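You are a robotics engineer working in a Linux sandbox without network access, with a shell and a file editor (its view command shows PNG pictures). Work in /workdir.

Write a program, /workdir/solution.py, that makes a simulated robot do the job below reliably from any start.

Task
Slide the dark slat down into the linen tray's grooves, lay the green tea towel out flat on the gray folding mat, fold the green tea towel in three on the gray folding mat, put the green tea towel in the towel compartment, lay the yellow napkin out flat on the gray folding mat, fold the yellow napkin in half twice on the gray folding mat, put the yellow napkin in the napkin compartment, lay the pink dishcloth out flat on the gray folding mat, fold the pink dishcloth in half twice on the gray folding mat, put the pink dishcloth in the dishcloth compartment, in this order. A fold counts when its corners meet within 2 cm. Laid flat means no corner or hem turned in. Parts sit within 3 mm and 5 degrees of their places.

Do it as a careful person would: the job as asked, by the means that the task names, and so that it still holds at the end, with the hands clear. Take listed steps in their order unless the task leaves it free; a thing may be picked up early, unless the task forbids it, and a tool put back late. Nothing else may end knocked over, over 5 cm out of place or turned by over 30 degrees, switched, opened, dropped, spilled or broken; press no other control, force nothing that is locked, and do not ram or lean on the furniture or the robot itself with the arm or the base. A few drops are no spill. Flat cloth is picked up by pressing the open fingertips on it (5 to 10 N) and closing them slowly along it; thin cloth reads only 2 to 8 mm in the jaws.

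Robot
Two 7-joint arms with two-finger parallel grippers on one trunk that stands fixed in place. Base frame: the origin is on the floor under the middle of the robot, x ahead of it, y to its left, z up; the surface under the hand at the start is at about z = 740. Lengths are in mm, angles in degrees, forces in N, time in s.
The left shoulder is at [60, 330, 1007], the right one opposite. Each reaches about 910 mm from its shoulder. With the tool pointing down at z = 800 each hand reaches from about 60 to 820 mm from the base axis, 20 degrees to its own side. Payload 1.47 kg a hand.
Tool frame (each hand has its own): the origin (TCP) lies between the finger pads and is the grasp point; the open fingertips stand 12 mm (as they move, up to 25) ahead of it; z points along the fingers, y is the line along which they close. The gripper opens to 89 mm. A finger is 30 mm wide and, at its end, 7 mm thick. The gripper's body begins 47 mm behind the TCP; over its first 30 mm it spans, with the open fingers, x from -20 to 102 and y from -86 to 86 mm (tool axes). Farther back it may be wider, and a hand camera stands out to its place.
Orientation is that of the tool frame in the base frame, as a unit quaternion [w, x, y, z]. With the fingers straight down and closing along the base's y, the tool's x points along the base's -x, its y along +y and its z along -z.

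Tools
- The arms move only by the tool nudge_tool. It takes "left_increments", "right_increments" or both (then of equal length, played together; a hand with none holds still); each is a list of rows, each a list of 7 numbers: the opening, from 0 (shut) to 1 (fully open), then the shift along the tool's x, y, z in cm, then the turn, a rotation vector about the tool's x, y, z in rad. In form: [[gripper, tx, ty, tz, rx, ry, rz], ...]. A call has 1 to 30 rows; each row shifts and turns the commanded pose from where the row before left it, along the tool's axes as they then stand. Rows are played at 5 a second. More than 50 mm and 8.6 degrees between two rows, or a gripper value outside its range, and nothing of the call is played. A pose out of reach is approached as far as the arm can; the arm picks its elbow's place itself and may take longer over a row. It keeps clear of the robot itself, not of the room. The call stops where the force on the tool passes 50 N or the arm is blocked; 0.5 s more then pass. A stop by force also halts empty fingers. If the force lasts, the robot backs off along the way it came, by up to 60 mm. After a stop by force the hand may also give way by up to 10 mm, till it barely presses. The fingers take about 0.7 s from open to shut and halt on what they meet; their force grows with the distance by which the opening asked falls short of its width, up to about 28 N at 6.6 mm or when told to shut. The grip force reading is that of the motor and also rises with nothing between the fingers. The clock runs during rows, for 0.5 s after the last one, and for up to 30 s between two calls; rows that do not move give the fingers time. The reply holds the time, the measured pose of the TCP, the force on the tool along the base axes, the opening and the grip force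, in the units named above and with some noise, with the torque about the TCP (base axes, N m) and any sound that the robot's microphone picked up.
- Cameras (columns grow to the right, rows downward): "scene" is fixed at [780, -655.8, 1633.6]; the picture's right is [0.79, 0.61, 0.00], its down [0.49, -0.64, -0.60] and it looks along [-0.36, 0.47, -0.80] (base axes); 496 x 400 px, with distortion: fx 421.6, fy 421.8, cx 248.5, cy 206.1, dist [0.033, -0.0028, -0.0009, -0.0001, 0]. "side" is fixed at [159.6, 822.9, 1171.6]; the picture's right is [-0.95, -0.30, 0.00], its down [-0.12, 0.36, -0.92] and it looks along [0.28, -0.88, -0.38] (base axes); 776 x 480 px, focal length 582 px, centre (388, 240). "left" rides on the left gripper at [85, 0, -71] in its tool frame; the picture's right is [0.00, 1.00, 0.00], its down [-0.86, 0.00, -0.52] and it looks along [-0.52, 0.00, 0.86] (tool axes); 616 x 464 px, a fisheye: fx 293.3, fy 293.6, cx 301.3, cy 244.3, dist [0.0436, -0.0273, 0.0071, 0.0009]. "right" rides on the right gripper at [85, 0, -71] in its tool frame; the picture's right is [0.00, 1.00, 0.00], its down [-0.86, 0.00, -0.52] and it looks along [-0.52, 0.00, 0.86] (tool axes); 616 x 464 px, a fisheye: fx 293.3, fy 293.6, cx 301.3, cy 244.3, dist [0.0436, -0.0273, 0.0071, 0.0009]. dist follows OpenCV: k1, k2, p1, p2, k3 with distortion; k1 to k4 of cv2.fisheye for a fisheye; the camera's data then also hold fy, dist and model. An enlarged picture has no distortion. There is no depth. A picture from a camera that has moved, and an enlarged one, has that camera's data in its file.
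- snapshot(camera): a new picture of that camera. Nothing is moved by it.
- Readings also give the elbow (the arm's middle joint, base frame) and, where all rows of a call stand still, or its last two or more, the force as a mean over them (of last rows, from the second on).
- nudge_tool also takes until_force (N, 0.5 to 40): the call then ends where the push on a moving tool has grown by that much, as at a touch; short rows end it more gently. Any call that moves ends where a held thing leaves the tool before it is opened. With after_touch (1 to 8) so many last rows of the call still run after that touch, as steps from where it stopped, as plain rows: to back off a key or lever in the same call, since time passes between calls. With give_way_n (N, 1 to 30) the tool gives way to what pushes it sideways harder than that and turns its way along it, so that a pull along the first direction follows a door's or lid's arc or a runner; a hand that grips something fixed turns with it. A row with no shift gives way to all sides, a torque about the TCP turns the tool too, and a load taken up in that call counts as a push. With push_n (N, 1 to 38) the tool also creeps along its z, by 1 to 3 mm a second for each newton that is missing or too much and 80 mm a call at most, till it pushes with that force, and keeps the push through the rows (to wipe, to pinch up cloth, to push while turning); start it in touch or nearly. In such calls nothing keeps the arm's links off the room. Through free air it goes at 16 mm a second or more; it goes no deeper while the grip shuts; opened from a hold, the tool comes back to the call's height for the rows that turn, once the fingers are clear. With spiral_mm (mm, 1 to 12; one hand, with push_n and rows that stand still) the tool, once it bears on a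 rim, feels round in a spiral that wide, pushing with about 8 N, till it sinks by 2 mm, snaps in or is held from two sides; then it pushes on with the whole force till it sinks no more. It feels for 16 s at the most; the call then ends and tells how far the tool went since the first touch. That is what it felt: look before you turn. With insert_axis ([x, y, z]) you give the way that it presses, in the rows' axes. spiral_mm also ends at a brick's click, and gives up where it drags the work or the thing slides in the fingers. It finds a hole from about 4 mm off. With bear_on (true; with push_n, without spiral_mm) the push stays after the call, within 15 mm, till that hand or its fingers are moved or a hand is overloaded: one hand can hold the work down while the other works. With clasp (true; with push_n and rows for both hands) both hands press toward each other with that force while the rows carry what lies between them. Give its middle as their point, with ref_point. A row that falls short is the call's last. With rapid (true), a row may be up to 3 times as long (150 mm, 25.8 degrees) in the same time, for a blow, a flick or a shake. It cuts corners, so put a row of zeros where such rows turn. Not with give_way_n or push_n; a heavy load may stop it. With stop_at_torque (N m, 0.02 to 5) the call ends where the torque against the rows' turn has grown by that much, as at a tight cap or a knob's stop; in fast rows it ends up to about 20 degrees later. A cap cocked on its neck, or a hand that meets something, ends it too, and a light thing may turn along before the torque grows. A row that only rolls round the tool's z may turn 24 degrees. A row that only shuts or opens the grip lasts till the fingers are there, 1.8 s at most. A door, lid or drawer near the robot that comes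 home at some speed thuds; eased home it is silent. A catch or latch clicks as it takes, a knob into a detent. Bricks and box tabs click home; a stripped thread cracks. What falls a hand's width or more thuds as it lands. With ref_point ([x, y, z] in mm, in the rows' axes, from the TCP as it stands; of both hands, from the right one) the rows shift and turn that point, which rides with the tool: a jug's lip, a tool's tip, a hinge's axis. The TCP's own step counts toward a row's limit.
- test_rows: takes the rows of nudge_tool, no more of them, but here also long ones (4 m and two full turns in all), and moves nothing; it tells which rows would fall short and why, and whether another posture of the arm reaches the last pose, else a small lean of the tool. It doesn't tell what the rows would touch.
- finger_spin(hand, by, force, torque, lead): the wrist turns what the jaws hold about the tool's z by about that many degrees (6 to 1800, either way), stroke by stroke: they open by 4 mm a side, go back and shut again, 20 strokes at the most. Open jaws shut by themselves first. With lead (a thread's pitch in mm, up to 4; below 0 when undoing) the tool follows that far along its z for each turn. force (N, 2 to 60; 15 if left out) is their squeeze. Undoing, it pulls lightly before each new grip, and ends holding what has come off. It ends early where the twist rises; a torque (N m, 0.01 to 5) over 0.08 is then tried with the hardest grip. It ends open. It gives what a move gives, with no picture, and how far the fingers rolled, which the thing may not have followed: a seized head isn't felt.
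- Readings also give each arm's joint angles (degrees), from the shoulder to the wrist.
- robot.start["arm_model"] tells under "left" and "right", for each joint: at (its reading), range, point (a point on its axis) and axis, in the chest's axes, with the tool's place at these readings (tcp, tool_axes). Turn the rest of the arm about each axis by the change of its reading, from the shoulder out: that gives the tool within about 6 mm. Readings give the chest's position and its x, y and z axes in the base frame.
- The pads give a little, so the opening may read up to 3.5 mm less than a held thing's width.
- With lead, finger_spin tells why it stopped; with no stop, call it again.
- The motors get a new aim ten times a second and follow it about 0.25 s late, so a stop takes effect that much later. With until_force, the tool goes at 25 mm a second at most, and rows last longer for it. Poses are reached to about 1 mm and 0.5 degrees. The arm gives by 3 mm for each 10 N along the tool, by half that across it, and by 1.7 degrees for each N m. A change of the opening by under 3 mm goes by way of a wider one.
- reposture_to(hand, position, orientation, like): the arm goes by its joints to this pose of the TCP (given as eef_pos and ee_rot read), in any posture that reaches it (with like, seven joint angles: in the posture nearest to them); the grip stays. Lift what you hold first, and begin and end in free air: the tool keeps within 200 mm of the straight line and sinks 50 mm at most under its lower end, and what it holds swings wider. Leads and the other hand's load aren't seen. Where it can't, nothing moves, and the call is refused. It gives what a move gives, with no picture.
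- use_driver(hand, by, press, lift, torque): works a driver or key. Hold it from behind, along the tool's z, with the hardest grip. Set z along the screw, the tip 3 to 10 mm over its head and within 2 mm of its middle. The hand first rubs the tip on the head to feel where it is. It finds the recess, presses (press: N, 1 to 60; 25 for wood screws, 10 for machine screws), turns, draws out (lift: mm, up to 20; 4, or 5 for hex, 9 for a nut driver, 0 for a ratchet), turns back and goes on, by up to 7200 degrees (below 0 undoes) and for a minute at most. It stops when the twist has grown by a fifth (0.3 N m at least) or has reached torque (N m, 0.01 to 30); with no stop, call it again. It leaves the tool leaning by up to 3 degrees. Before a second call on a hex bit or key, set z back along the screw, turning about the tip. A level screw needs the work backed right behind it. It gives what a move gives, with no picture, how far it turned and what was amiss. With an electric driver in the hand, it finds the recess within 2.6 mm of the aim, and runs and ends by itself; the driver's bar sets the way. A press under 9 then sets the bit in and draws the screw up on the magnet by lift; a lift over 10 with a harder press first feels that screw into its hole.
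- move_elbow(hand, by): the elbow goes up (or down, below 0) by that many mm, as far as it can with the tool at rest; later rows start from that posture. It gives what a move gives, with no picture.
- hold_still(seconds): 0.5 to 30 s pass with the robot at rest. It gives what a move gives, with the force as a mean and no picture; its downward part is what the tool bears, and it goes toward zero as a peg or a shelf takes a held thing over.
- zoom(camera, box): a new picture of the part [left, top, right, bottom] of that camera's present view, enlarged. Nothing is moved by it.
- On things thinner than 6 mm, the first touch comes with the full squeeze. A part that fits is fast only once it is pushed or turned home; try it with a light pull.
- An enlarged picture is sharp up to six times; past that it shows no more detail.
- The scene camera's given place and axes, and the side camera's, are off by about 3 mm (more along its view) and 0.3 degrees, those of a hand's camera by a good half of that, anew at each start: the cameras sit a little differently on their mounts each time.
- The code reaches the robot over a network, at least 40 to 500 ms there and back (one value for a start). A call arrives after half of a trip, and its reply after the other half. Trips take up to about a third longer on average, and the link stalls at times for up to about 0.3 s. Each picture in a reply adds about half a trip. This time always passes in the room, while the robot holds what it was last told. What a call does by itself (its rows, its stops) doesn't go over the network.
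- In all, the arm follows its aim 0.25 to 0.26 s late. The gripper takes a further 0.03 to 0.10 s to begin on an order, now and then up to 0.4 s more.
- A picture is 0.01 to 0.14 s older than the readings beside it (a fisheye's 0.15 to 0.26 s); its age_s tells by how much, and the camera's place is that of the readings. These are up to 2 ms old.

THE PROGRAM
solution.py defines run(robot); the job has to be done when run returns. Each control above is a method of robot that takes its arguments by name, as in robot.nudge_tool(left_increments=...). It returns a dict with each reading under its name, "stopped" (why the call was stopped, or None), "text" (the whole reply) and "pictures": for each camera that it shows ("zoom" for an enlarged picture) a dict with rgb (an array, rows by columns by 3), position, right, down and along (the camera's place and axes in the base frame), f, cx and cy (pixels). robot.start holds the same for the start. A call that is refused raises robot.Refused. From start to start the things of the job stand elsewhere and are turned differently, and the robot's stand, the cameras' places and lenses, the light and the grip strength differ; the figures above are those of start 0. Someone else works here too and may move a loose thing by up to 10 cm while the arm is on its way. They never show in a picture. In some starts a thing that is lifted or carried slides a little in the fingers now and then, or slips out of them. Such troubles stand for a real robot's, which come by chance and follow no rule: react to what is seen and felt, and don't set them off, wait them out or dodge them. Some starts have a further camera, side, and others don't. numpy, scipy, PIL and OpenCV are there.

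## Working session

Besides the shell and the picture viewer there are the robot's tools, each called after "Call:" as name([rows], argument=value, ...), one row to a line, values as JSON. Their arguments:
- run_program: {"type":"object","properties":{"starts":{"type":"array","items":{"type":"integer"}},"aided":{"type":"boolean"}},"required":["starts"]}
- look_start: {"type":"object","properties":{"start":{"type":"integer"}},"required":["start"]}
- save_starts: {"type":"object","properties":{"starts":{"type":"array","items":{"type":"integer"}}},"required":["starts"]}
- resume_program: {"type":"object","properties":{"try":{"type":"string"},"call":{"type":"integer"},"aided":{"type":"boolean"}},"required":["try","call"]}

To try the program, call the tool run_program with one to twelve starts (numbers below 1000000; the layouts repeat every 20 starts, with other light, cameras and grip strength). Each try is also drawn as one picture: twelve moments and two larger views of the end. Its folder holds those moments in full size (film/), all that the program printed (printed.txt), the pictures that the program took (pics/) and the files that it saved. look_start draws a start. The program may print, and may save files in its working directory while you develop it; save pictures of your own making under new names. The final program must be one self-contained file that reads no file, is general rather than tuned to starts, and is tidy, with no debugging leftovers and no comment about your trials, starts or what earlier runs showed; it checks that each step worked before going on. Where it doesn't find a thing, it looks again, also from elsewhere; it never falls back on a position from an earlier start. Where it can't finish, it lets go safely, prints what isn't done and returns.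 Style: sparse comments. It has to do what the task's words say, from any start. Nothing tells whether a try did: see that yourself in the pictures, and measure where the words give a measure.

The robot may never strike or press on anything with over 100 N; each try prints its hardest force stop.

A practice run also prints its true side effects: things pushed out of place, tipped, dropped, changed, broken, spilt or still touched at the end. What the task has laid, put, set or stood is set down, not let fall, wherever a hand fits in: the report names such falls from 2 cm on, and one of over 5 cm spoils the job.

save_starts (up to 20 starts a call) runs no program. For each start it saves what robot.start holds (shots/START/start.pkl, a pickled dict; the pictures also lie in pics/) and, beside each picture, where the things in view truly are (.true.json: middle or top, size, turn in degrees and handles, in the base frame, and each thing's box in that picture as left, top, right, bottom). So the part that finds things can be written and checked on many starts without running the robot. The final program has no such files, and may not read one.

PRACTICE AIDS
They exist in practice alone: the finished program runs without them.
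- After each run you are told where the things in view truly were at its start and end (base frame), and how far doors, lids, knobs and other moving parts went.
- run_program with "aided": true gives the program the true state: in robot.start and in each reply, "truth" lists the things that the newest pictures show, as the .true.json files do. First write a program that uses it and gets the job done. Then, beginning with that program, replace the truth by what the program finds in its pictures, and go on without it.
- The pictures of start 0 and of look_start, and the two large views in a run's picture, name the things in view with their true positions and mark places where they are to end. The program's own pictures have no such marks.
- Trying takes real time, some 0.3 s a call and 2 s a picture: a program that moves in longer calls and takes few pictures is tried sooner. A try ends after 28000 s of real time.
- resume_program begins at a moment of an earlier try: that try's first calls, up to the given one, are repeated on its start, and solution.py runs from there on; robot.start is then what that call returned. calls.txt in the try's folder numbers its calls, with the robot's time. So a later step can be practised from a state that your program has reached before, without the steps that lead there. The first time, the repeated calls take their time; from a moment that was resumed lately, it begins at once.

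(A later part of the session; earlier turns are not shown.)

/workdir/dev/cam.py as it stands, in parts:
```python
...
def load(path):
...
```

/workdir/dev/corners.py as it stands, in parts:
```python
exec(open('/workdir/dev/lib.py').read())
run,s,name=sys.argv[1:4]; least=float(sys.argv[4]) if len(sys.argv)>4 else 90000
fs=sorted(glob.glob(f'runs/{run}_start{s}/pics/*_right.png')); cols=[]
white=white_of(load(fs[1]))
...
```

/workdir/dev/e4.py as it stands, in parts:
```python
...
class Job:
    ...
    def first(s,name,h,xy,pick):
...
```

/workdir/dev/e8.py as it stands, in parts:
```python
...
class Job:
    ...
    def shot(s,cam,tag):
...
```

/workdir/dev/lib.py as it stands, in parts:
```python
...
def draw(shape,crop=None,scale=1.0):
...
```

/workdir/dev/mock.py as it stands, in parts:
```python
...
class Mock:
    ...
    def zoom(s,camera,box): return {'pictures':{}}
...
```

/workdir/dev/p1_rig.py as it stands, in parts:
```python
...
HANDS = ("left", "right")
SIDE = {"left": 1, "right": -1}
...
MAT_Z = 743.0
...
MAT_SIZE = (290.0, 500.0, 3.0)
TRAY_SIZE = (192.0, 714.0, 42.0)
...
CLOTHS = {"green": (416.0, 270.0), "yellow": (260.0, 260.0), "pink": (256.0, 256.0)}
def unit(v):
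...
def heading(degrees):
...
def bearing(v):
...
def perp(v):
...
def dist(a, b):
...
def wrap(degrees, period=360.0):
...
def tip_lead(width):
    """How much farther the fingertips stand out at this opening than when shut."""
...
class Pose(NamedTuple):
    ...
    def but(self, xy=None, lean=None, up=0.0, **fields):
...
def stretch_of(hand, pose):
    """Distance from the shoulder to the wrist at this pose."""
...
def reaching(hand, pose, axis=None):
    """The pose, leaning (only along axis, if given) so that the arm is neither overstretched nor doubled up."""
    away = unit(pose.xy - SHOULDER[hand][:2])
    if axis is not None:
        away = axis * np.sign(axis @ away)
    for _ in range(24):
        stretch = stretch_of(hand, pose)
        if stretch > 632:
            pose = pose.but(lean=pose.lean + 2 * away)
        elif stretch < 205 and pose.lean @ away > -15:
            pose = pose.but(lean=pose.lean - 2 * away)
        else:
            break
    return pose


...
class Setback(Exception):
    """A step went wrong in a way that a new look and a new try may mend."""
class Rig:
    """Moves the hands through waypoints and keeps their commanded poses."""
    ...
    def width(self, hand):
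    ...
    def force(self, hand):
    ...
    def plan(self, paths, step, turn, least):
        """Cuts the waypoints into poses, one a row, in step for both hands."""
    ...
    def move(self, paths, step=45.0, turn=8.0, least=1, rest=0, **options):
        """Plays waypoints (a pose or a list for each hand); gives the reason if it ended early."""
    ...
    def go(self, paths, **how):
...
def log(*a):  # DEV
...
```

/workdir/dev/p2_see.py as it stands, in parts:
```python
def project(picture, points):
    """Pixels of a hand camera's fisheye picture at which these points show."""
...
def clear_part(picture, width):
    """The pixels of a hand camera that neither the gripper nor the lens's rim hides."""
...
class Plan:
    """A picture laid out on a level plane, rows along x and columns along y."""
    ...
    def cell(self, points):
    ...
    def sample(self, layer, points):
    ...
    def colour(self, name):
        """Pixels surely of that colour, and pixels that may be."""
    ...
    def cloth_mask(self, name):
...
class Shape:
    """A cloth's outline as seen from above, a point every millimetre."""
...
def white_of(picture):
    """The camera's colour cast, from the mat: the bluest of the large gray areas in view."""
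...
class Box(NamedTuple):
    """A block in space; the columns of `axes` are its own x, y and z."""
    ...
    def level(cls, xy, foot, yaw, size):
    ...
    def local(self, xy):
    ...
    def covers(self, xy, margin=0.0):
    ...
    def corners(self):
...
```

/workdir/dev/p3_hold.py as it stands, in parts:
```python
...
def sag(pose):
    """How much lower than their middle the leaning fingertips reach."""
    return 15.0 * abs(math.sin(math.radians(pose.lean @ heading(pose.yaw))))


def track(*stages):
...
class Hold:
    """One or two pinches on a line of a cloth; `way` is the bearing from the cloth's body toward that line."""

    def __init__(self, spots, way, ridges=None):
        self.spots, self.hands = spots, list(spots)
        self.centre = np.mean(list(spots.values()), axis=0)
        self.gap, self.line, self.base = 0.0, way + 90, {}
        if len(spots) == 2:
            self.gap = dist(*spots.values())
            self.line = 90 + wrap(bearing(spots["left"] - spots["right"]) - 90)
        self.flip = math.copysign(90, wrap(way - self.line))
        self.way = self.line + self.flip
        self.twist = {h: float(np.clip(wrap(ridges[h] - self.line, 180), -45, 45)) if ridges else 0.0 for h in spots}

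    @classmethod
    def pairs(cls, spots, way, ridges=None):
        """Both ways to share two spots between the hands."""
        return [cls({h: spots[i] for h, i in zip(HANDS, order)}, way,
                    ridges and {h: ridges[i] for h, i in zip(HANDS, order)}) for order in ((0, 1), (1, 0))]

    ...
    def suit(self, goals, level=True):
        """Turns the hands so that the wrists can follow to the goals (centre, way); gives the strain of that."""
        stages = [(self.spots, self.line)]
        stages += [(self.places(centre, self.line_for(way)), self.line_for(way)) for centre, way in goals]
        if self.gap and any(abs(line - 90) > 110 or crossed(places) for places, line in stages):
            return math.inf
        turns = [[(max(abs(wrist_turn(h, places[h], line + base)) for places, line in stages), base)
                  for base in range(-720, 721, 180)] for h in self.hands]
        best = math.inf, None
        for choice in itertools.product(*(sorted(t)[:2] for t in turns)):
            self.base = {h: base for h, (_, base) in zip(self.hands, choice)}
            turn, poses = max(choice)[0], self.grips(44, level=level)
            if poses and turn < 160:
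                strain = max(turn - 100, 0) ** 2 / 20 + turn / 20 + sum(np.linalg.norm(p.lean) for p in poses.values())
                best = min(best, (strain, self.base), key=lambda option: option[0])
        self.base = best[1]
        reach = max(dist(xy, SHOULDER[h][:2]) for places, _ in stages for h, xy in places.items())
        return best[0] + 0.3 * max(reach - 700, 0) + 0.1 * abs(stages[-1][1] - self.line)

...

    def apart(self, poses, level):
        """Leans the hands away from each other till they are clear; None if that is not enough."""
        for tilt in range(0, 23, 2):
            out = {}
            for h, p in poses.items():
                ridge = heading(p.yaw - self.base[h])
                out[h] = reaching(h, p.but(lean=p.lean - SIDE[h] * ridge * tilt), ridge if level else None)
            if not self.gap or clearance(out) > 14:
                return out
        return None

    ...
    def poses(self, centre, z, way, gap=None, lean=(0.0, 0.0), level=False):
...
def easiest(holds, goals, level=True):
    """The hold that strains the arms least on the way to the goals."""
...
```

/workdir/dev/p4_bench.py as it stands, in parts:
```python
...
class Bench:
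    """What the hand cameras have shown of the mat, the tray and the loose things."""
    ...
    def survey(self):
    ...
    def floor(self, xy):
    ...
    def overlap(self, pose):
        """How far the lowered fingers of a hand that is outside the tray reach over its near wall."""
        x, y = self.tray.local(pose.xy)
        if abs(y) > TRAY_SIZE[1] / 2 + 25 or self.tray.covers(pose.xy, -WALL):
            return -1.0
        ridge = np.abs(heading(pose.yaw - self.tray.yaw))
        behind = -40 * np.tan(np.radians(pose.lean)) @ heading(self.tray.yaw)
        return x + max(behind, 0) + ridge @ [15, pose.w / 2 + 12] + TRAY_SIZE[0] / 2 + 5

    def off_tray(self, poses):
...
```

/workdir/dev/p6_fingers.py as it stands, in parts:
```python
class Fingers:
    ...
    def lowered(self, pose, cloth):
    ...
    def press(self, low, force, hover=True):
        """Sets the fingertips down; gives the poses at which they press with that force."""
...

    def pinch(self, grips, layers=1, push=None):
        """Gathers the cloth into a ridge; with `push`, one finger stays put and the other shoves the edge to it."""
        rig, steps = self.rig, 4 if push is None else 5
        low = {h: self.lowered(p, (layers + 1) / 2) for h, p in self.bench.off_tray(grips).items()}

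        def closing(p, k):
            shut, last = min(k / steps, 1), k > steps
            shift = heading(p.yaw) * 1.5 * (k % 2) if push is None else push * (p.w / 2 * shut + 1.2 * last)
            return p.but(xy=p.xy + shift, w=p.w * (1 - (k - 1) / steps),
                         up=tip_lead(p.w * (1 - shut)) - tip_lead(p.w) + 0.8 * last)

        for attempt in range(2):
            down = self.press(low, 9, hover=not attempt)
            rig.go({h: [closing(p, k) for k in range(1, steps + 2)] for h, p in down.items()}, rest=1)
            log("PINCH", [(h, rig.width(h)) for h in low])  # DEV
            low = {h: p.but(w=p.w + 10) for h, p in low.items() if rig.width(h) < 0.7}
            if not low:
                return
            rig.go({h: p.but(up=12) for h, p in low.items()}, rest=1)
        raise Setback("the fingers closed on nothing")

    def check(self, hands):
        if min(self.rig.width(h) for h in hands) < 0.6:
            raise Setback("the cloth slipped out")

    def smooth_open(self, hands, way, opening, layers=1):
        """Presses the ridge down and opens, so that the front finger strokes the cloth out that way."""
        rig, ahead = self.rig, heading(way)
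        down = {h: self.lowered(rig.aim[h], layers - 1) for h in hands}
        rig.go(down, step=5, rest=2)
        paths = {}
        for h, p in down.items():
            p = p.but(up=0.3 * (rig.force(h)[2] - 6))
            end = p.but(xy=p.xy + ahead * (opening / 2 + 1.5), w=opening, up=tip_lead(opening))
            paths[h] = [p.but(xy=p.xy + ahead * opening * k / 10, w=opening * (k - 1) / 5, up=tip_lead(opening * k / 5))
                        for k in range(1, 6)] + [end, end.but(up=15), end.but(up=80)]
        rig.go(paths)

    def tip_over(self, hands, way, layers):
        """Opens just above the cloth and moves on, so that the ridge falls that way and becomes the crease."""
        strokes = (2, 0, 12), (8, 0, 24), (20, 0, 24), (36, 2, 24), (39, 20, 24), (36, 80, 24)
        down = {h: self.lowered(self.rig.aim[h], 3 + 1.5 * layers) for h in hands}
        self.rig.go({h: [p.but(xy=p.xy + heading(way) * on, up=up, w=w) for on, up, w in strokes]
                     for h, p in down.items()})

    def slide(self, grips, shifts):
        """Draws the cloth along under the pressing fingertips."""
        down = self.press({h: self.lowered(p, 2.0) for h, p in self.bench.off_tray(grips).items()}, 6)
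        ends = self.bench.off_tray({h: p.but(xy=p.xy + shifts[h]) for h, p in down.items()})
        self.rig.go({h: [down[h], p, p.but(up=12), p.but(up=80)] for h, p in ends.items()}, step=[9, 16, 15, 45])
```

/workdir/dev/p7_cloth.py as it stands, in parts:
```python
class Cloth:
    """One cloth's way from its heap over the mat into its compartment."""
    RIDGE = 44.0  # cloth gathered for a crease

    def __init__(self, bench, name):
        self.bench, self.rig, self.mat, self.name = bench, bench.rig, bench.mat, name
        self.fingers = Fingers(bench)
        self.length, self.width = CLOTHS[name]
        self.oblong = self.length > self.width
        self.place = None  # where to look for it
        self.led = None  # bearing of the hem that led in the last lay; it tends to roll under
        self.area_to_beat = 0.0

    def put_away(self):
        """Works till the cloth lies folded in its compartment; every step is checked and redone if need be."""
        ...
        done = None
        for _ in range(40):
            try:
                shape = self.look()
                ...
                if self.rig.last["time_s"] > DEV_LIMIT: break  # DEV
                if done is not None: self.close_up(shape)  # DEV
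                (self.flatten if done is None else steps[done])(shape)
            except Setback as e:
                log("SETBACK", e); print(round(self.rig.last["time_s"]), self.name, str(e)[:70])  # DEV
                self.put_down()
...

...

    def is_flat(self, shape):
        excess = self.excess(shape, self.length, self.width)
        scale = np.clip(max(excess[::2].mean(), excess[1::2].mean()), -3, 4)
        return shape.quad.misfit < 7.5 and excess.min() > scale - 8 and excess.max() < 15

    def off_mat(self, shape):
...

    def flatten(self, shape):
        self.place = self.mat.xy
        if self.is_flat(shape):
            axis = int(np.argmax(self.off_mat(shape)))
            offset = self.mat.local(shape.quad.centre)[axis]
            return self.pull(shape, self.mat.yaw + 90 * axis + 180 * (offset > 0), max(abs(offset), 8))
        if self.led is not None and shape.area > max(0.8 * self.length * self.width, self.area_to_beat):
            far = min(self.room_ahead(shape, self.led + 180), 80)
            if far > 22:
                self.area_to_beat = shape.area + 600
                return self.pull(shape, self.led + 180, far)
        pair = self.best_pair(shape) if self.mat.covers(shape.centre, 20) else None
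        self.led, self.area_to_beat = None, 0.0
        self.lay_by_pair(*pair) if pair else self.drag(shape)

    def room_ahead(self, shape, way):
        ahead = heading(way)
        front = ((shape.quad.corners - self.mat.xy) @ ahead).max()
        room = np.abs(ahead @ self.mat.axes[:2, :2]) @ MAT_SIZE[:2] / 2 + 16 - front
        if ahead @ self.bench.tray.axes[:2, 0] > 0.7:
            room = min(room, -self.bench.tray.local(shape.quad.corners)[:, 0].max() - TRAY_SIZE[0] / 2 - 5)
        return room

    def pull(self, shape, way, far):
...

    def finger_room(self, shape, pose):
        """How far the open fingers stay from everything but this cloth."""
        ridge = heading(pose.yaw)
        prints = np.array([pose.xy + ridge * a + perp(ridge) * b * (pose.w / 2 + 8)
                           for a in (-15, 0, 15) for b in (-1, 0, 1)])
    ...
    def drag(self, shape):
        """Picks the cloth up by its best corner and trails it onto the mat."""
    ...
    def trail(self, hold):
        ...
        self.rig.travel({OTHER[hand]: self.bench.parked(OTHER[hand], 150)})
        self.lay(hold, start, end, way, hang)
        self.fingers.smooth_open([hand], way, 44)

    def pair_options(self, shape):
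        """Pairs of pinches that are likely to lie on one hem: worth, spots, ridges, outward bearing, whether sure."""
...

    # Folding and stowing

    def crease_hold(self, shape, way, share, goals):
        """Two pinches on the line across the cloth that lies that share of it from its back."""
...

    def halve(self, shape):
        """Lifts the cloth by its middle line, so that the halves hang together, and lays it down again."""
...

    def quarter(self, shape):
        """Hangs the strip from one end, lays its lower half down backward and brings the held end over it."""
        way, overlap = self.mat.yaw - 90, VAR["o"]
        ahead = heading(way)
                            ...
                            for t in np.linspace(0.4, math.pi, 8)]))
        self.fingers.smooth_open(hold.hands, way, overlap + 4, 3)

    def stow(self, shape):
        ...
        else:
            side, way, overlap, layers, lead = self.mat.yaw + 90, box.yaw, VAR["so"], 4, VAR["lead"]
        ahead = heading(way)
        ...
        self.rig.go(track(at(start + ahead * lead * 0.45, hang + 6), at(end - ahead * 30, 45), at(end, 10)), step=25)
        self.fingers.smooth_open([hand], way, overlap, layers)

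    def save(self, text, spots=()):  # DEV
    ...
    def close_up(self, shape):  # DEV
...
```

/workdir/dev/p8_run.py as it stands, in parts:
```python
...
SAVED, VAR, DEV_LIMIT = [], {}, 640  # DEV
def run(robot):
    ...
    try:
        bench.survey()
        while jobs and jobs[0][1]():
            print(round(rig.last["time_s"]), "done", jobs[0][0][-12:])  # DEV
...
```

View /tmp/o.png

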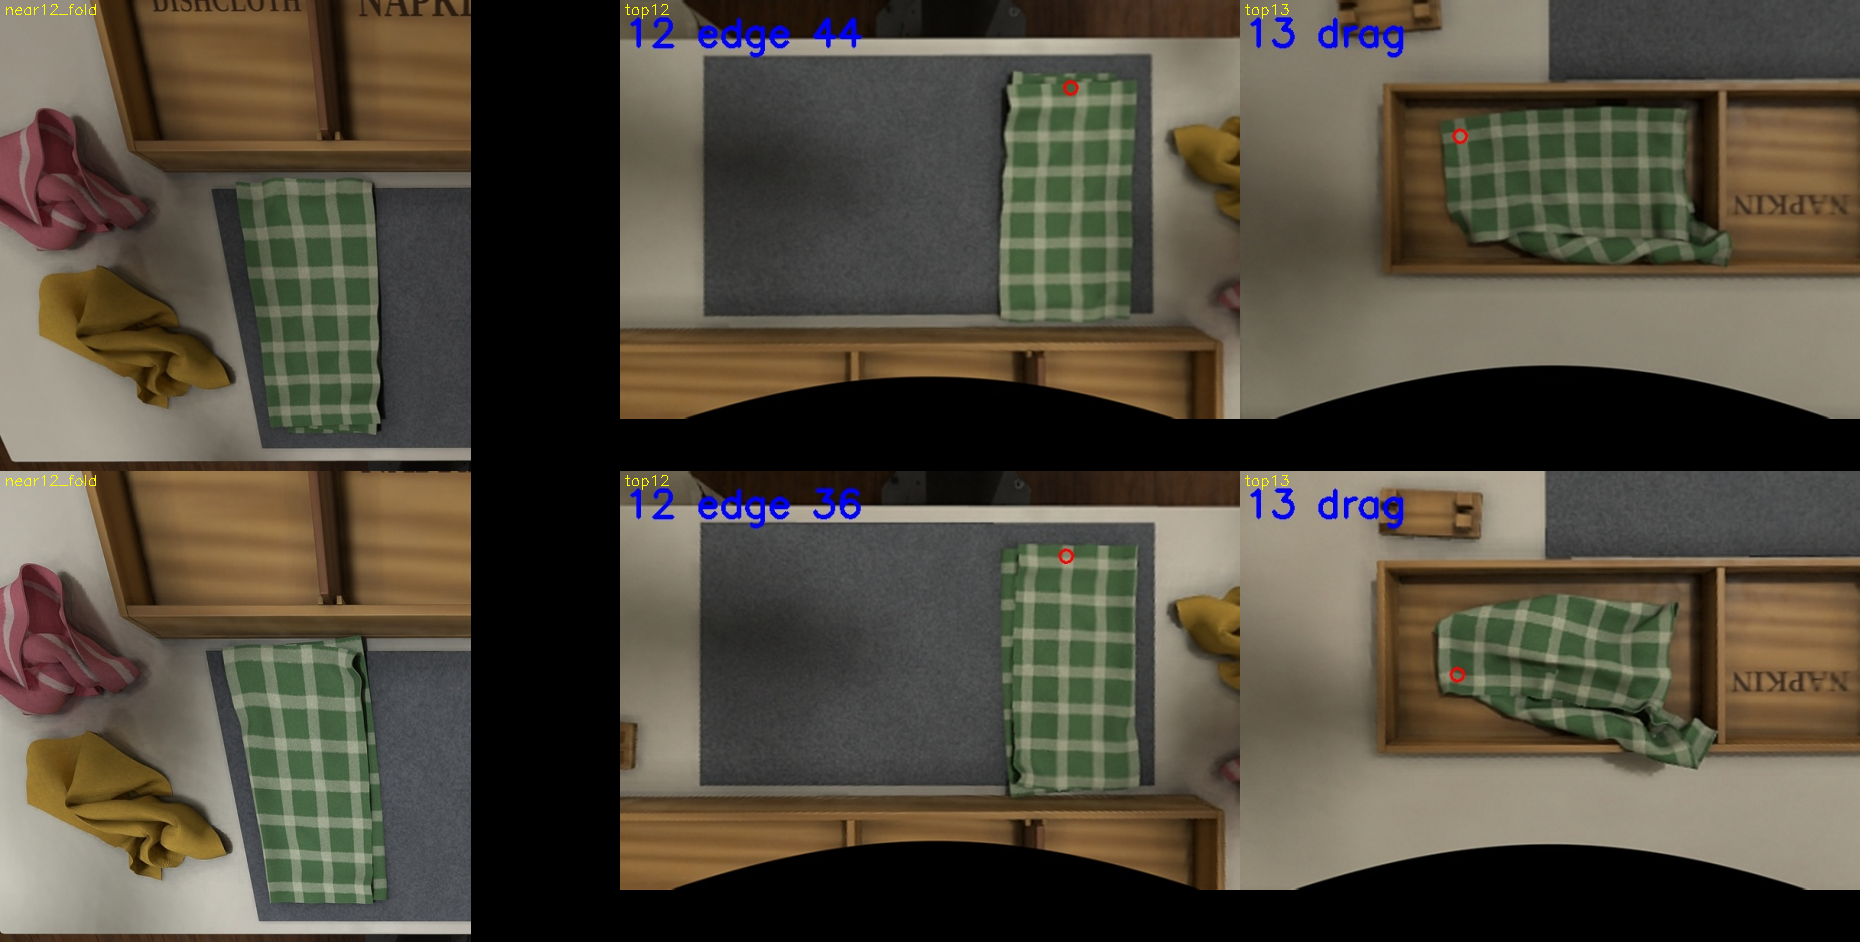

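```bash
cd /workdir; cp -r dev /workdir/dev_016; python3 - <<'E'
import re
def sub(f,a,b,n=1):
    s=open(f).read(); assert s.count(a)>=1,(f,a); open(f,'w').write(s.replace(a,b) if n==0 else s.replace(a,b,n))
f='dev/p1_rig.py'
sub(f,"elif stretch < 205 and pose.lean @ away > -15:","elif stretch < 238 and pose.lean @ away > -23:")
f='dev/p3_hold.py'
sub(f,'''    return 15.0 * abs(math.sin(math.radians(pose.lean @ heading(pose.yaw))))''',
'''    ridge = heading(pose.yaw)
    return np.abs(np.sin(np.radians([pose.lean @ ridge, pose.lean @ perp(ridge)]))) @ [15.0, pose.w / 2]''')
sub(f,'''    """One or two pinches on a line of a cloth; `way` is the bearing from the cloth's body toward that line."""

    def __init__(self, spots, way, ridges=None):
        self.spots, self.hands = spots, list(spots)''','''    """One or two pinches on a line of a cloth; `way` is the bearing from the cloth's body toward that line.

    The fingers close across the line, or else along the given bearings, which run roughly along it."""

    def __init__(self, spots, way, along=None):
        self.spots, self.hands, self.offset = spots, list(spots), 90 if along else 0''')
sub(f,"wrap(ridges[h] - self.line, 180), -45, 45)) if ridges else","wrap(along[h] - self.line, 180), -45, 45)) if along else")
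sub(f,'''    def pairs(cls, spots, way, ridges=None):''','''    def pairs(cls, spots, way, along=None):''')
sub(f,"ridges and {h: ridges[i] for","along and {h: along[i] for")
sub(f,"for base in range(-720, 721, 180)]","for base in range(self.offset - 720, 721, 180)]")
sub(f,'''                strain = max(turn - 100, 0) ** 2 / 20 + turn / 20 + sum(np.linalg.norm(p.lean) for p in poses.values())
''','''                strain = max(turn - 100, 0) ** 2 / 20 + turn / 20
                strain += sum(np.linalg.norm(p.lean) / 2 + 4 * max(230 - stretch_of(h, p), 0) for h, p in poses.items())
''')
sub(f,'''                ridge = heading(p.yaw - self.base[h])
                out[h] = reaching(h, p.but(lean=p.lean - SIDE[h] * ridge * tilt), ridge if level else None)''',
'''                out[h] = reaching(h, p.but(lean=p.lean + self.inward(h, p) * tilt), heading(p.yaw) if level else None)''')
sub(f,'''    def apart(self, poses, level):''','''    def inward(self, hand, pose):
        """The direction along the held line from this hand toward the other."""
        return -SIDE[hand] * heading(pose.yaw - self.base[hand])

    def apart(self, poses, level):''')
f='dev/p4_bench.py'
sub(f,"ridge @ [15, pose.w / 2 + 12] + TRAY_SIZE[0] / 2 + 5","ridge @ [15, pose.w / 2 + 25] + TRAY_SIZE[0] / 2 + 5")
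f='dev/p6_fingers.py'
s=open(f).read()
a=s.index('    def pinch('); b=s.index('    def check(')
s=s[:a]+'''    def pinch(self, grips, layers=1, pushes=None, force=9):
        """Gathers the cloth into a ridge; with `pushes`, one finger stays put and the other shoves the cloth to it."""
        rig = self.rig
        steps = max(4, math.ceil(max(p.w for p in grips.values()) / 10))
        low = {h: self.lowered(p, (layers + 1) / 2) for h, p in self.bench.off_tray(grips).items()}

        def closing(h, p, k):
            shut, last = min(k / steps, 1), k > steps
            shift = pushes[h] * (p.w / 2 * shut + 1.2 * last) if pushes else heading(p.yaw) * 1.5 * (k % 2)
            return p.but(xy=p.xy + shift, w=p.w * (1 - (k - 1) / steps),
                         up=tip_lead(p.w * (1 - shut)) - tip_lead(p.w) + 0.8 * last)

        for attempt in range(2):
            down = self.press(low, force, hover=not attempt)
            rig.go({h: [closing(h, p, k) for k in range(1, steps + 2)] for h, p in down.items()}, rest=1)
            log("PINCH", [(h, rig.width(h)) for h in low])  # DEV
            low = {h: p.but(w=p.w + 10, xy=p.xy + (pushes[h] * 12 if pushes else 0))
                   for h, p in low.items() if rig.width(h) < 0.7}
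            if not low:
                return
            low = self.bench.off_tray(low)
            rig.go({h: [rig.aim[h].but(up=12), p.but(up=12)] for h, p in low.items()}, rest=1)
        raise Setback("the fingers closed on nothing")

'''+s[b:]
a=s.index('    def smooth_open('); b=s.index('    def tip_over(')
s=s[:a]+'''    def smooth_open(self, strokes, opening, layers=1):
        """Presses the ridge down and opens, so that one finger stays put and the other strokes the cloth out."""
        rig = self.rig
        down = {h: self.lowered(rig.aim[h], layers - 1) for h in strokes}
        rig.go(down, step=5, rest=2)
        paths, steps = {}, max(5, math.ceil(opening / 10))
        for h, p in down.items():
            spare = layers - 1 + 0.3 * (rig.force(h)[2] - 6)
            path = [self.lowered(p.but(xy=p.xy + strokes[h] * w / 2, w=w), spare)
                    for w in np.linspace(0, opening, steps + 1)]
            end = path[-1].but(xy=path[-1].xy + strokes[h] * 1.5)
            paths[h] = [q.but(w=before.w) for before, q in zip(path, path[1:])] + [end, end.but(up=15), end.but(up=80)]
        rig.go(paths)

'''+s[b:]
a=s.index('    def slide(')
s=s[:a]+'''    def rub(self, hand, grip, shifts):
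        """Draws the cloth along under the pressing fingertips."""
        down = self.press(self.bench.off_tray({hand: self.lowered(grip, 2.0)}), 7)[hand]
        path = [self.bench.off_tray({hand: down.but(xy=down.xy + shift)})[hand] for shift in shifts]
        self.rig.go({hand: [down, *path, path[-1].but(up=12), path[-1].but(up=80)]}, step=[9] * (len(path) + 2) + [45])
'''
open(f,'w').write(s)

f='dev/p7_cloth.py'
s=open(f).read()
s=s.replace('''        self.led = None  # bearing of the hem that led in the last lay; it tends to roll under
        self.area_to_beat = 0.0
''','''        self.let_go = None  # where the two hands last let go of it
        self.areas = []  # what it covered before each lay with two hands since it was last trailed
        self.rubs = 0
''').replace("        self.led = None\n        holding","        self.let_go = None\n        holding")
s=s.replace('''    RIDGE = 44.0  # cloth gathered for a crease
''','''    RIDGE = 44.0  # cloth gathered for a crease
    PLEAT, HEM = 36.0, 15.0  # cloth gathered along a hem, and how far from the hem
''')
a=s.index('    def flatten('); b=s.index('    def finger_room(')
s=s[:a]+'''    def flatten(self, shape):
        self.place = self.mat.xy
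        gaps = np.linalg.norm(shape.quad.corners[:, None] - shape.line, axis=2).min(1)
        if self.is_full(shape) and 7 < gaps.max() < 22 and self.rubs < 3:
            self.rubs += 1
            return self.turn_out(shape, shape.quad.corners[np.argmax(gaps)], gaps.max())
        stuck = len(self.areas) > 1 and shape.area < min(1.05 * max(self.areas[-2:]), 0.8 * self.length * self.width) \\
            and self.areas[-1] < 1.05 * self.areas[-2]
        pair = self.best_pair(shape) if self.mat.covers(shape.centre, 20) and not stuck else None
        self.let_go, self.rubs, self.areas = None, 0, self.areas + [shape.area] if pair else []
        self.lay_by_pair(*pair) if pair else self.drag(shape)

    def turn_out(self, shape, corner, gap):
        """Rubs a corner in and out again, which unrolls a tip that lies under it or on it."""
        inward = heading(self.mat.yaw + 45 + 90 * math.floor((bearing(shape.centre - corner) - self.mat.yaw) / 90))
        spot = corner + inward * (gap + 7)
        hold = easiest([Hold({hand: spot}, bearing(-inward)) for hand in HANDS], [], False)
        self.save("rub %.0f" % gap, [spot]); self.ear(corner)  # DEV
        (hand, grip), = hold.grips(4, level=False).items()
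        self.fingers.rub(hand, grip, [inward * (2 * gap + 10), -inward * 3])
        self.ear_next = corner  # DEV

'''+s[b:]
s=s.replace('''    def is_flat(self, shape):
        excess = self.excess(shape, self.length, self.width)
        scale = np.clip(max(excess[::2].mean(), excess[1::2].mean()), -3, 4)
        return shape.quad.misfit < 7.5 and excess.min() > scale - 8 and excess.max() < 15
''','''    def is_full(self, shape):
        excess = self.excess(shape, self.length, self.width)
        scale = np.clip(max(excess[::2].mean(), excess[1::2].mean()), -3, 3)
        return excess.min() > scale - 9 and excess.max() < 15 and shape.area > 0.92 * self.length * self.width

    def is_flat(self, shape):
        return self.is_full(shape) and shape.quad.misfit < (7.5 if self.rubs < 3 else 13)
''')
s=s.replace("self.fingers.smooth_open([hand], way, 44)","self.fingers.smooth_open({hand: heading(way)}, 44)")
a=s.index('    def pair_options('); b=s.index('    # Folding and stowing')
s=s[:a]+'''    def spot_at(self, tip, toward):
        """Where and along which bearing to pinch a tip whose hem should run that way."""
        k = int(np.argmax(np.dot(tip.edges, toward)))
        edge = tip.edges[k]
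        if tip.squareness > 0.3 and edge @ toward > 0.85:
            return tip.at + edge * (self.PLEAT / 2 + 8) + perp(edge) * (1 - 2 * k) * self.HEM, bearing(edge)
        return tip.at + unit(tip.inward + 0.5 * toward) * 32, bearing(toward)

    def pair_options(self, shape):
        """Pairs of pinches: worth, spots, bearings to close along and, if they seem to span a hem, its outer side."""
        diagonal = math.hypot(self.length, self.width)
        for a, b in itertools.permutations(shape.tips, 2):
            chord, span = unit(b.at - a.at), dist(a.at, b.at)
            spots, along = zip(self.spot_at(a, chord), self.spot_at(b, -chord))
            again = self.let_go is not None and all(np.linalg.norm(self.let_go - s, axis=1).min() < 55 for s in spots)
            k, short = int(np.argmax(np.dot(a.edges, chord))), 1 - span / self.length
            skew = wrap(bearing(a.edges[k]) - bearing(chord))
            fit = math.exp(-(short / (0.2 if short > 0 else 0.09)) ** 2 - (skew / 24) ** 2)
            mate = b.squareness * (np.dot(b.edges, -chord).max() > 0.85)
            yield (a.squareness * fit * (1.4 + 0.8 * mate) * (0.25 if again else 1), spots, along,
                   bearing(perp(chord) * (2 * k - 1)))
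            if span > 0.68 * diagonal and not again:
                # Off the diagonal, so that a square's other two corners do not come to lie on each other.
                k = int(np.argmax(a.runs))
                aside = 0 if self.oblong or a.squareness < 0.3 else min(a.runs[k] - 10, 75)
                if aside > 35:
                    spots = a.at + a.edges[k] * aside + perp(a.edges[k]) * (1 - 2 * k) * 20, spots[1]
                yield 0.2 + 0.35 * span / diagonal + 0.1 * a.squareness + aside / 1000, spots, along, None

    def best_pair(self, shape):
        best, choice = 0.25, None
        for worth, spots, along, out in sorted(self.pair_options(shape), key=lambda option: -option[0])[:8]:
            if worth < best or self.mat.local(spots)[:, 0].min() < -150:
                continue
            for hold in Hold.pairs(spots, out or 0.0, along):
                hold = hold if out is not None else Hold(hold.spots, hold.line - 90, dict(zip(HANDS, [hold.line] * 2)))
                way = self.mat.yaw + 90 + hold.flip
                value = worth - hold.suit([(centre, way) for centre in self.course(hold, way, out is not None)]) / 200
                if value > best and min(self.finger_room(shape, p) for p in hold.grips(self.PLEAT).values()) > -12:
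                    best, choice = value, (hold, way, out is not None)
        if choice: self.save("%.1f %d %s" % (best, choice[1], "hem" if choice[2] else "diag"), choice[0].spots.values())  # DEV
        return choice

    def course(self, hold, way, hem):
        """Where the held line starts and ends when the cloth is laid across the mat."""
        half, front = MAT_SIZE[0] / 2, self.width / 2 - self.HEM if hem else 108
        y = np.clip(MAT_SIZE[1] / 2 - hold.gap / 2 - 55, 0, 60)
        if abs(wrap(way - self.mat.yaw)) < 90:
            return self.mat.at(-half - 40, y)[:2], self.mat.at(front, y)[:2]
        return self.mat.at(half + 39, y)[:2], self.mat.at(-front, y)[:2]

    def stretch(self, hold, centre, z, way, limit):
        """Moves the hands apart till the cloth between them is taut."""
        taut = self.rig.move(hold.poses(centre, z, way, gap=max(limit, hold.gap + 20)), step=6, until_force=2.5)
        hold.gap = dist(self.rig.aim["left"].xy, self.rig.aim["right"].xy) - 3
        log("STRETCH", round(hold.gap), bool(taut), self.rig.width("left"), self.rig.width("right"))  # DEV
        self.fingers.check(HANDS)

    def lay_by_pair(self, hold, way, hem):
        """Lifts the cloth by two points, stretches it and draws it across the mat."""
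        rig, grips = self.rig, hold.grips(self.PLEAT)
        self.fingers.pinch(grips, pushes={h: hold.inward(h, p) for h, p in grips.items()})
        hold.gap = dist(rig.aim["left"].xy, rig.aim["right"].xy) - 4
        z, centre = MAT_Z + self.width, self.mat.at(-6, np.clip(self.mat.local(hold.centre)[1], 0, 60))[:2]
        rig.go(track(hold.poses(hold.centre, MAT_Z + 70, hold.way), hold.poses(centre, z, way)))
        self.fingers.check(HANDS)
        self.stretch(hold, centre, z, way, math.hypot(self.length, self.width) - 60)
        start, end = self.course(hold, way, hem)
        ahead, hang = heading(way), self.width - 25
        at = lambda centre, height, **how: hold.poses(centre, MAT_Z + height, way, **how)
        if ahead @ self.mat.axes[:2, 0] > 0:
            entry = at(start, hang + 25, lean=-25 * ahead), at(start, hang - 35, lean=-25 * ahead)
        else:
            entry = at(start, hang + 60), at(start + ahead * 15, hang - 10)
        self.lay(hold, entry, end, way)
        self.let_go = np.array([rig.aim[h].xy for h in HANDS])
        self.fingers.smooth_open({h: -hold.inward(h, rig.aim[h]) for h in HANDS}, self.PLEAT + 6)

    def entry(self, hold, start, way, hang):
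        """Two stages that bring the low end of hanging cloth down on the mat, trailing."""
        return (hold.poses(start, MAT_Z + hang + 22, way),
                hold.poses(start + heading(way) * min(70, hang / 2), MAT_Z + hang - min(30, hang / 6), way))

    def lay(self, hold, entry, end, way):
        """Draws hanging cloth down onto the mat, its low end first."""
        self.rig.go(entry[0], rest=1)
        self.fingers.check(hold.hands)
        last = {h: p.but(up=sag(p)) for h, p in hold.poses(end, MAT_Z + 7, way, level=True).items()}
        self.rig.go(track(entry[1], hold.poses(end - heading(way) * 35, MAT_Z + 30, way), last), step=[35, 40, 20])

'''+s[b:]
s=s.replace("self.lay(hold, start, end, way, hang)","self.lay(hold, self.entry(hold, start, way, hang), end, way)")
a=s.index('    def halve('); b=s.index('    def quarter(')
s=s[:a]+'''    def halve(self, shape, turn=-90, layers=1, ridge=44.0):
        """Lifts the cloth by its middle line, so that the halves hang together, and lays it down again."""
        way, hang = self.mat.yaw + turn, (self.length - ridge) / 2
        end = self.mat.xy + heading(way) * (hang - self.length / 4)
        start = end - heading(way) * (hang + 60)
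        hold = self.crease_hold(shape, way, 0.5, [(start, way), (end, way)])
        self.fingers.pinch(hold.grips(ridge), layers)
        self.rig.go(hold.poses(hold.centre, MAT_Z + self.length / 2, hold.way))
        self.lay(hold, self.entry(hold, start, way, hang), end, way)
        self.fingers.tip_over(HANDS, way, 2 * layers)

    def bite(self, shape, side, hand, overlap, layers, goal, mode, force=9):
        edge, out, length = shape.edge(side)
        opening = overlap + 6 if mode == "shove" else overlap - 9
        hold = easiest([Hold({hand: edge - out * (overlap - opening / 2)}, bearing(out))], [goal])
        self.save("%s %d %d" % (mode, overlap, force), hold.spots.values())  # DEV
        self.fingers.pinch(hold.grips(opening, (2 + 0.8 * layers) * (mode == "shove") * 48 / opening), layers,
                           None if mode == "sym" else {hand: -out}, force)
        return hold, edge, out, length

    def take_edge(self, shape, side, hand, overlap, layers, goal):
        """Pinches all layers at the middle of a side and lifts them; gives the hold and how far the cloth hangs."""
        hold, edge, out, length = self.bite(shape, side, hand, overlap, layers, goal, VAR["mode"])
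        hang = length - overlap
        self.rig.go(hold.poses(hold.centre - out * hang * 0.75, MAT_Z + hang * 0.8 + 20, hold.way))
        return hold, hang

'''+s[b:]
s=s.replace('''        way, overlap = self.mat.yaw - 90, VAR["o"]''','''        if VAR["two"]: self.fold_side = 0; return self.halve(shape, 0, 2, VAR["two"])  # DEV
        self.fold_side = 90  # DEV
        way, overlap = self.mat.yaw - 90, VAR["o"]''')
s=s.replace("self.fingers.smooth_open(hold.hands, way, overlap + 4, 3)",'self.fingers.smooth_open({"right": ahead}, overlap + 4, 3)')
s=s.replace("self.fingers.smooth_open([hand], way, overlap, layers)","self.fingers.smooth_open({hand: ahead}, overlap, layers)")
s=s.replace("lead = self.mat.yaw + 90, box.yaw,","lead = self.mat.yaw + self.fold_side, box.yaw,")
s=s.replace('''                if done is not None: self.close_up(shape)  # DEV
''','''                if done is not None: self.close_up(shape)  # DEV
                if getattr(self, "ear_next", None) is not None: self.ear(self.ear_next); self.ear_next = None  # DEV
                if done and self.trials(shape, done): continue  # DEV
''')
s=s.replace("for _ in range(40):","for _ in range(60):")
s+='''
    def ear(self, corner):  # DEV
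        u, v = project(self.shot[2], [*corner, 745]); r = 40  # DEV
        z = self.rig.robot.zoom(camera=self.shot[1], box=[int(max(u - r, 0)), int(max(v - r, 0)), int(u + r), int(v + r)])["pictures"]["zoom"]  # DEV
        cv2.imwrite("ear%02d_%d.jpg" % (len(SAVED), self.rig.last["time_s"]), z["rgb"][:, :, ::-1])  # DEV

    def trials(self, shape, done):  # DEV
        self.count = getattr(self, "count", {}); n = self.count[done] = self.count.get(done, 0) + 1  # DEV
        if n > (7 if self.oblong else 3): return False  # DEV
        rng = VAR["rng"]; mode, overlap, force = rng.choice(["shove", "top", "sym"]), int(rng.choice([46, 66])), int(rng.choice([6, 10, 15]))  # DEV
        layers = 3 if self.oblong else 2 * done; side = self.mat.yaw + (180 * (n % 2) if done == 1 else self.fold_side)  # DEV
        hand = "left" if side - self.mat.yaw == 0 and shape.centre[1] > -70 else "right"  # DEV
        if done == 1 and n % 2 == 0 and mode == "shove": mode = "top"  # DEV
        hold, edge, out, length = self.bite(shape, side, hand, overlap, layers, (shape.centre, side), mode, force)  # DEV
        w0 = self.rig.width(hand); at = self.rig.aim[hand]  # DEV
        self.rig.go({hand: [at.but(up=25), at.but(xy=edge - out * (overlap + 30), up=65)]}, rest=2)  # DEV
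        view = self.bench.view(hand); plan = Plan(view, edge - out * 20, (200, 200), MAT_Z + 1)  # DEV
        pts = [[edge - out * a + perp(out) * b for b in range(-50, 51, 5)] for a in range(4, 30, 3)]  # DEV
        left = plan.sample(plan.colour(self.name)[1], pts).mean()  # DEV
        log("TRIAL", self.name, layers, mode, overlap, force, "w", w0, self.rig.width(hand), "left %.2f" % left)  # DEV
        im = view[0]["rgb"][:, :, ::-1].copy(); cv2.putText(im, "%d %s %d %dN w%.1f %.2f" % (layers, mode, overlap, force, self.rig.width(hand), left), (5, 35), 0, 1.2, (0, 255, 255), 3)  # DEV
        for q in np.reshape(pts, (-1, 2))[::7]: cv2.circle(im, tuple(int(v) for v in project(view[0], [*q, MAT_Z])), 1, (0, 0, 255), -1)  # DEV
        cv2.imwrite("peek%02d.jpg" % len(SAVED), im)  # DEV
        self.rig.go({hand: [at.but(xy=edge - out * (overlap + 12), up=22), at.but(xy=edge - out * overlap, up=8)]}, step=25)  # DEV
        self.fingers.smooth_open({hand: out}, overlap, layers)  # DEV
        return True  # DEV
'''
open(f,'w').write(s)
f='dev/p8_run.py'
s=open(f).read()
s=re.sub(r'    VAR.update\(.*\n','    VAR.update(rng=rng, o=44, so=50, to=60, lead=25, two=int(rng.choice([0, 44, 56])), mode=str(rng.choice(["shove", "top"])), cloth=str(rng.choice(list(CLOTHS)))); log("VAR", VAR)  # DEV\n',s)
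s=s.replace('''    try:
        bench.survey()''','''    jobs = {"green": jobs[1:2], "yellow": jobs[2:], "pink": jobs[:1:-1]}[VAR["cloth"]]  # DEV
    try:
        bench.survey()''').replace("640","380")
open(f,'w').write(s)
E
cat dev/build.sh; cat dev/mock.py | head -80
```

```text
#!/bin/bash
cd /workdir; cat dev/p[0-9]_*.py > solution.py; python3 -m py_compile solution.py && wc -l solution.py
"""Kinematic stand-in for the robot: catches program errors before a real try."""
import pickle,json,numpy as np,cv2,math
from scipy.spatial.transform import Rotation as R
COL={'green':(70,120,60),'yellow':(200,160,45),'pink':(205,120,135)}
class Refused(Exception): pass
class Mock:
    Refused=Refused
    def __init__(s,start,script):
        s.start=pickle.load(open(f'/workdir/shots/{start}/start.pkl','rb'))
        s.start['truth']=json.load(open(f'/workdir/shots/{start}/pics/000_scene.true.json'))['things']
        s.p={};s.r={};s.w={};s.t=0;s.script=list(script);s.k=0
        for h in('left','right'):
            s.p[h]=np.array(s.start[h+'_eef_pos'],float);w,x,y,z=s.start[h+'_ee_rot'];s.r[h]=R.from_quat([x,y,z,w]).as_matrix();s.w[h]=89
        s.rays={}
    def reply(s,stopped=None):
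        o={'time_s':s.t,'stopped':stopped,'text':'x','pictures':{}}
        for h in s.p:
            x,y,z,w=R.from_matrix(s.r[h]).as_quat();o[h+'_eef_pos']=s.p[h].tolist();o[h+'_ee_rot']=[w,x,y,z];o[h+'_width']=max(s.w[h],4.)
            o[h+'_force']=[0,0,6 if s.p[h][2]<778 else 0];o[h+'_joint angles']=[0]*7;o[h+'_grip_force']=10;o[h+'_moment']=[0,0,0]
        return o
    def nudge_tool(s,left_increments=None,right_increments=None,rapid=False,until_force=None,**k):
        n=0
        for h,rows in(('left',left_increments),('right',right_increments)):
            if not rows: continue
            assert 1<=len(rows)<=30; assert n in(0,len(rows)); n=len(rows)
            was=s.w[h]
            for r in rows[:2] if until_force else rows:
                m=3 if rapid else 1
                assert np.isfinite(r).all() and np.linalg.norm(r[1:4])<=5*m and np.linalg.norm(r[4:])<=math.radians(8.6*m) and 0<=r[0]<=1,r
                s.p[h]=s.p[h]+s.r[h]@np.array(r[1:4])*10;s.r[h]=s.r[h]@R.from_rotvec(r[4:]).as_matrix();s.w[h]=r[0]*89
                if was<1 and s.w[h]>5 and s.p[h][2]<800 and (s.t>30): s.opened=True
                if abs(s.w[h]-8)<.01 and s.p[h][2]<775: s.opened=True
                was=s.w[h]
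        s.t+=n*.2+.6
        return s.reply("force row's line" if until_force else None)
    def hold_still(s,seconds): s.t+=seconds; return s.reply()
    def zoom(s,camera,box): return {'pictures':{}}
    def snapshot(s,camera):
        if getattr(s,'opened',0): s.k=min(s.k+1,len(s.script)-1); s.opened=False
        pic=dict(s.start['pictures'][camera])
        if camera in s.p:
            A=s.r[camera];pic['position']=s.p[camera]+A@[85,0,-71];pic['right']=A@[0,1,0];pic['down']=A@[-.855,0,-.518];pic['along']=A@[-.518,0,.855]
            if camera not in s.rays:
                v,u=np.mgrid[:464,:616];a=(u-pic['cx'])/pic['f'];b=(v-pic['cy'])/pic['fy'];td=np.hypot(a,b)+1e-9;t=td.copy()
                for i in range(8): t=td/(1+sum(k*t**(2*j+2) for j,k in enumerate(pic['dist'])))
                s.rays[camera]=np.dstack([a/td*np.sin(t),b/td*np.sin(t),np.cos(t)])
            d=s.rays[camera]@np.array([pic['right'],pic['down'],pic['along']]);q=pic['position']+d*((745-pic['position'][2])/np.minimum(d[...,2],-1e-3))[...,None]
            tex=np.full((1000,1400,3),90,np.uint8)
            for name,poly in s.script[s.k]: cv2.fillPoly(tex,[np.int32(np.array(poly)[:,::-1]+[700,0])],COL[name])
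            pic['rgb']=cv2.remap(tex,np.float32(q[...,1]+700),np.float32(q[...,0]),cv2.INTER_LINEAR,borderValue=(90,90,90))
        return {'pictures':{camera:pic},'truth':s.start['truth']}
def rect(c,a,b,deg=0):
    t=math.radians(deg);M=np.array([[math.cos(t),-math.sin(t)],[math.sin(t),math.cos(t)]])
    return np.array(c)+np.array([[-a,-b],[a,-b],[a,b],[-a,b]])/2@M.T
```

```bash
cd /workdir; cat > dev/pairs.py <<'E'
exec(open('/workdir/dev/lib.py').read())
from mock import Mock
name,pattern,skip=sys.argv[1],sys.argv[2],int(sys.argv[3]); hi=float(sys.argv[4]) if len(sys.argv)>4 else 0.85
bench=Bench(Rig(Mock(0,[[]]))); bench.tray=Box.level((654,-130),740,0,TRAY_SIZE); bench.mat=Box.level((401,-70),740,0,MAT_SIZE)
Cloth.save=lambda s,t,spots=():setattr(s,'text',t)
ims=[];n=0
for d in sorted(glob.glob(pattern)):
    fs=sorted(glob.glob(d+'/pics/*_right.png')+glob.glob(d+'/pics/*_left.png')); last=None
    for f in fs:
        j=json.load(open(f[:-4]+'.json')); p=j['position']
        if p[2]<1060 or abs(p[1]+70)>60 or p[0]>480 or f.split('/')[-1].startswith('000'): continue
        pic=load(f); view=(pic,clear_part(pic,89),white_of(pic))
        plan=Plan(view,(431,-70),(460,680),745); m=plan.cloth_mask(name); c=Cloth(bench,name)
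        if not 0.22<m.sum()/c.length/c.width<hi: continue
        sh=Shape(plan,m)
        if not bench.mat.covers(sh.centre,20): continue
        n+=1
        if n<=skip: continue
        c.text='drag'; r=c.best_pair(sh); im=draw(sh)
        if r:
            for h,g in r[0].grips(36).items():
                for k in (-1,1):
                    q=g.xy+perp(heading(g.yaw))*k*21; a,b=[tuple(int(v) for v in plan.cell(q+heading(g.yaw)*15*e)[::-1]) for e in (-1,1)]
                    cv2.line(im,a,b,(0,0,255) if h=='right' else (255,0,0),4)
        im=im[20:390,60:630].copy(); cv2.putText(im,'%d %s'%(n,c.text),(5,30),0,1.0,(0,255,255),2); ims.append(cv2.resize(im,None,fx=.56,fy=.56,interpolation=cv2.INTER_AREA))
        if len(ims)==36: break
    if len(ims)==36: break
while len(ims)%6: ims.append(ims[0]*0)
cv2.imwrite('/tmp/o.png',np.vstack([np.hstack(ims[i:i+6]) for i in range(0,len(ims),6)]))
E
time python3 dev/pairs.py green 'runs/016_start*' 0
```

```text
real	0m18.444s
user	0m18.239s
sys	0m0.655s
```

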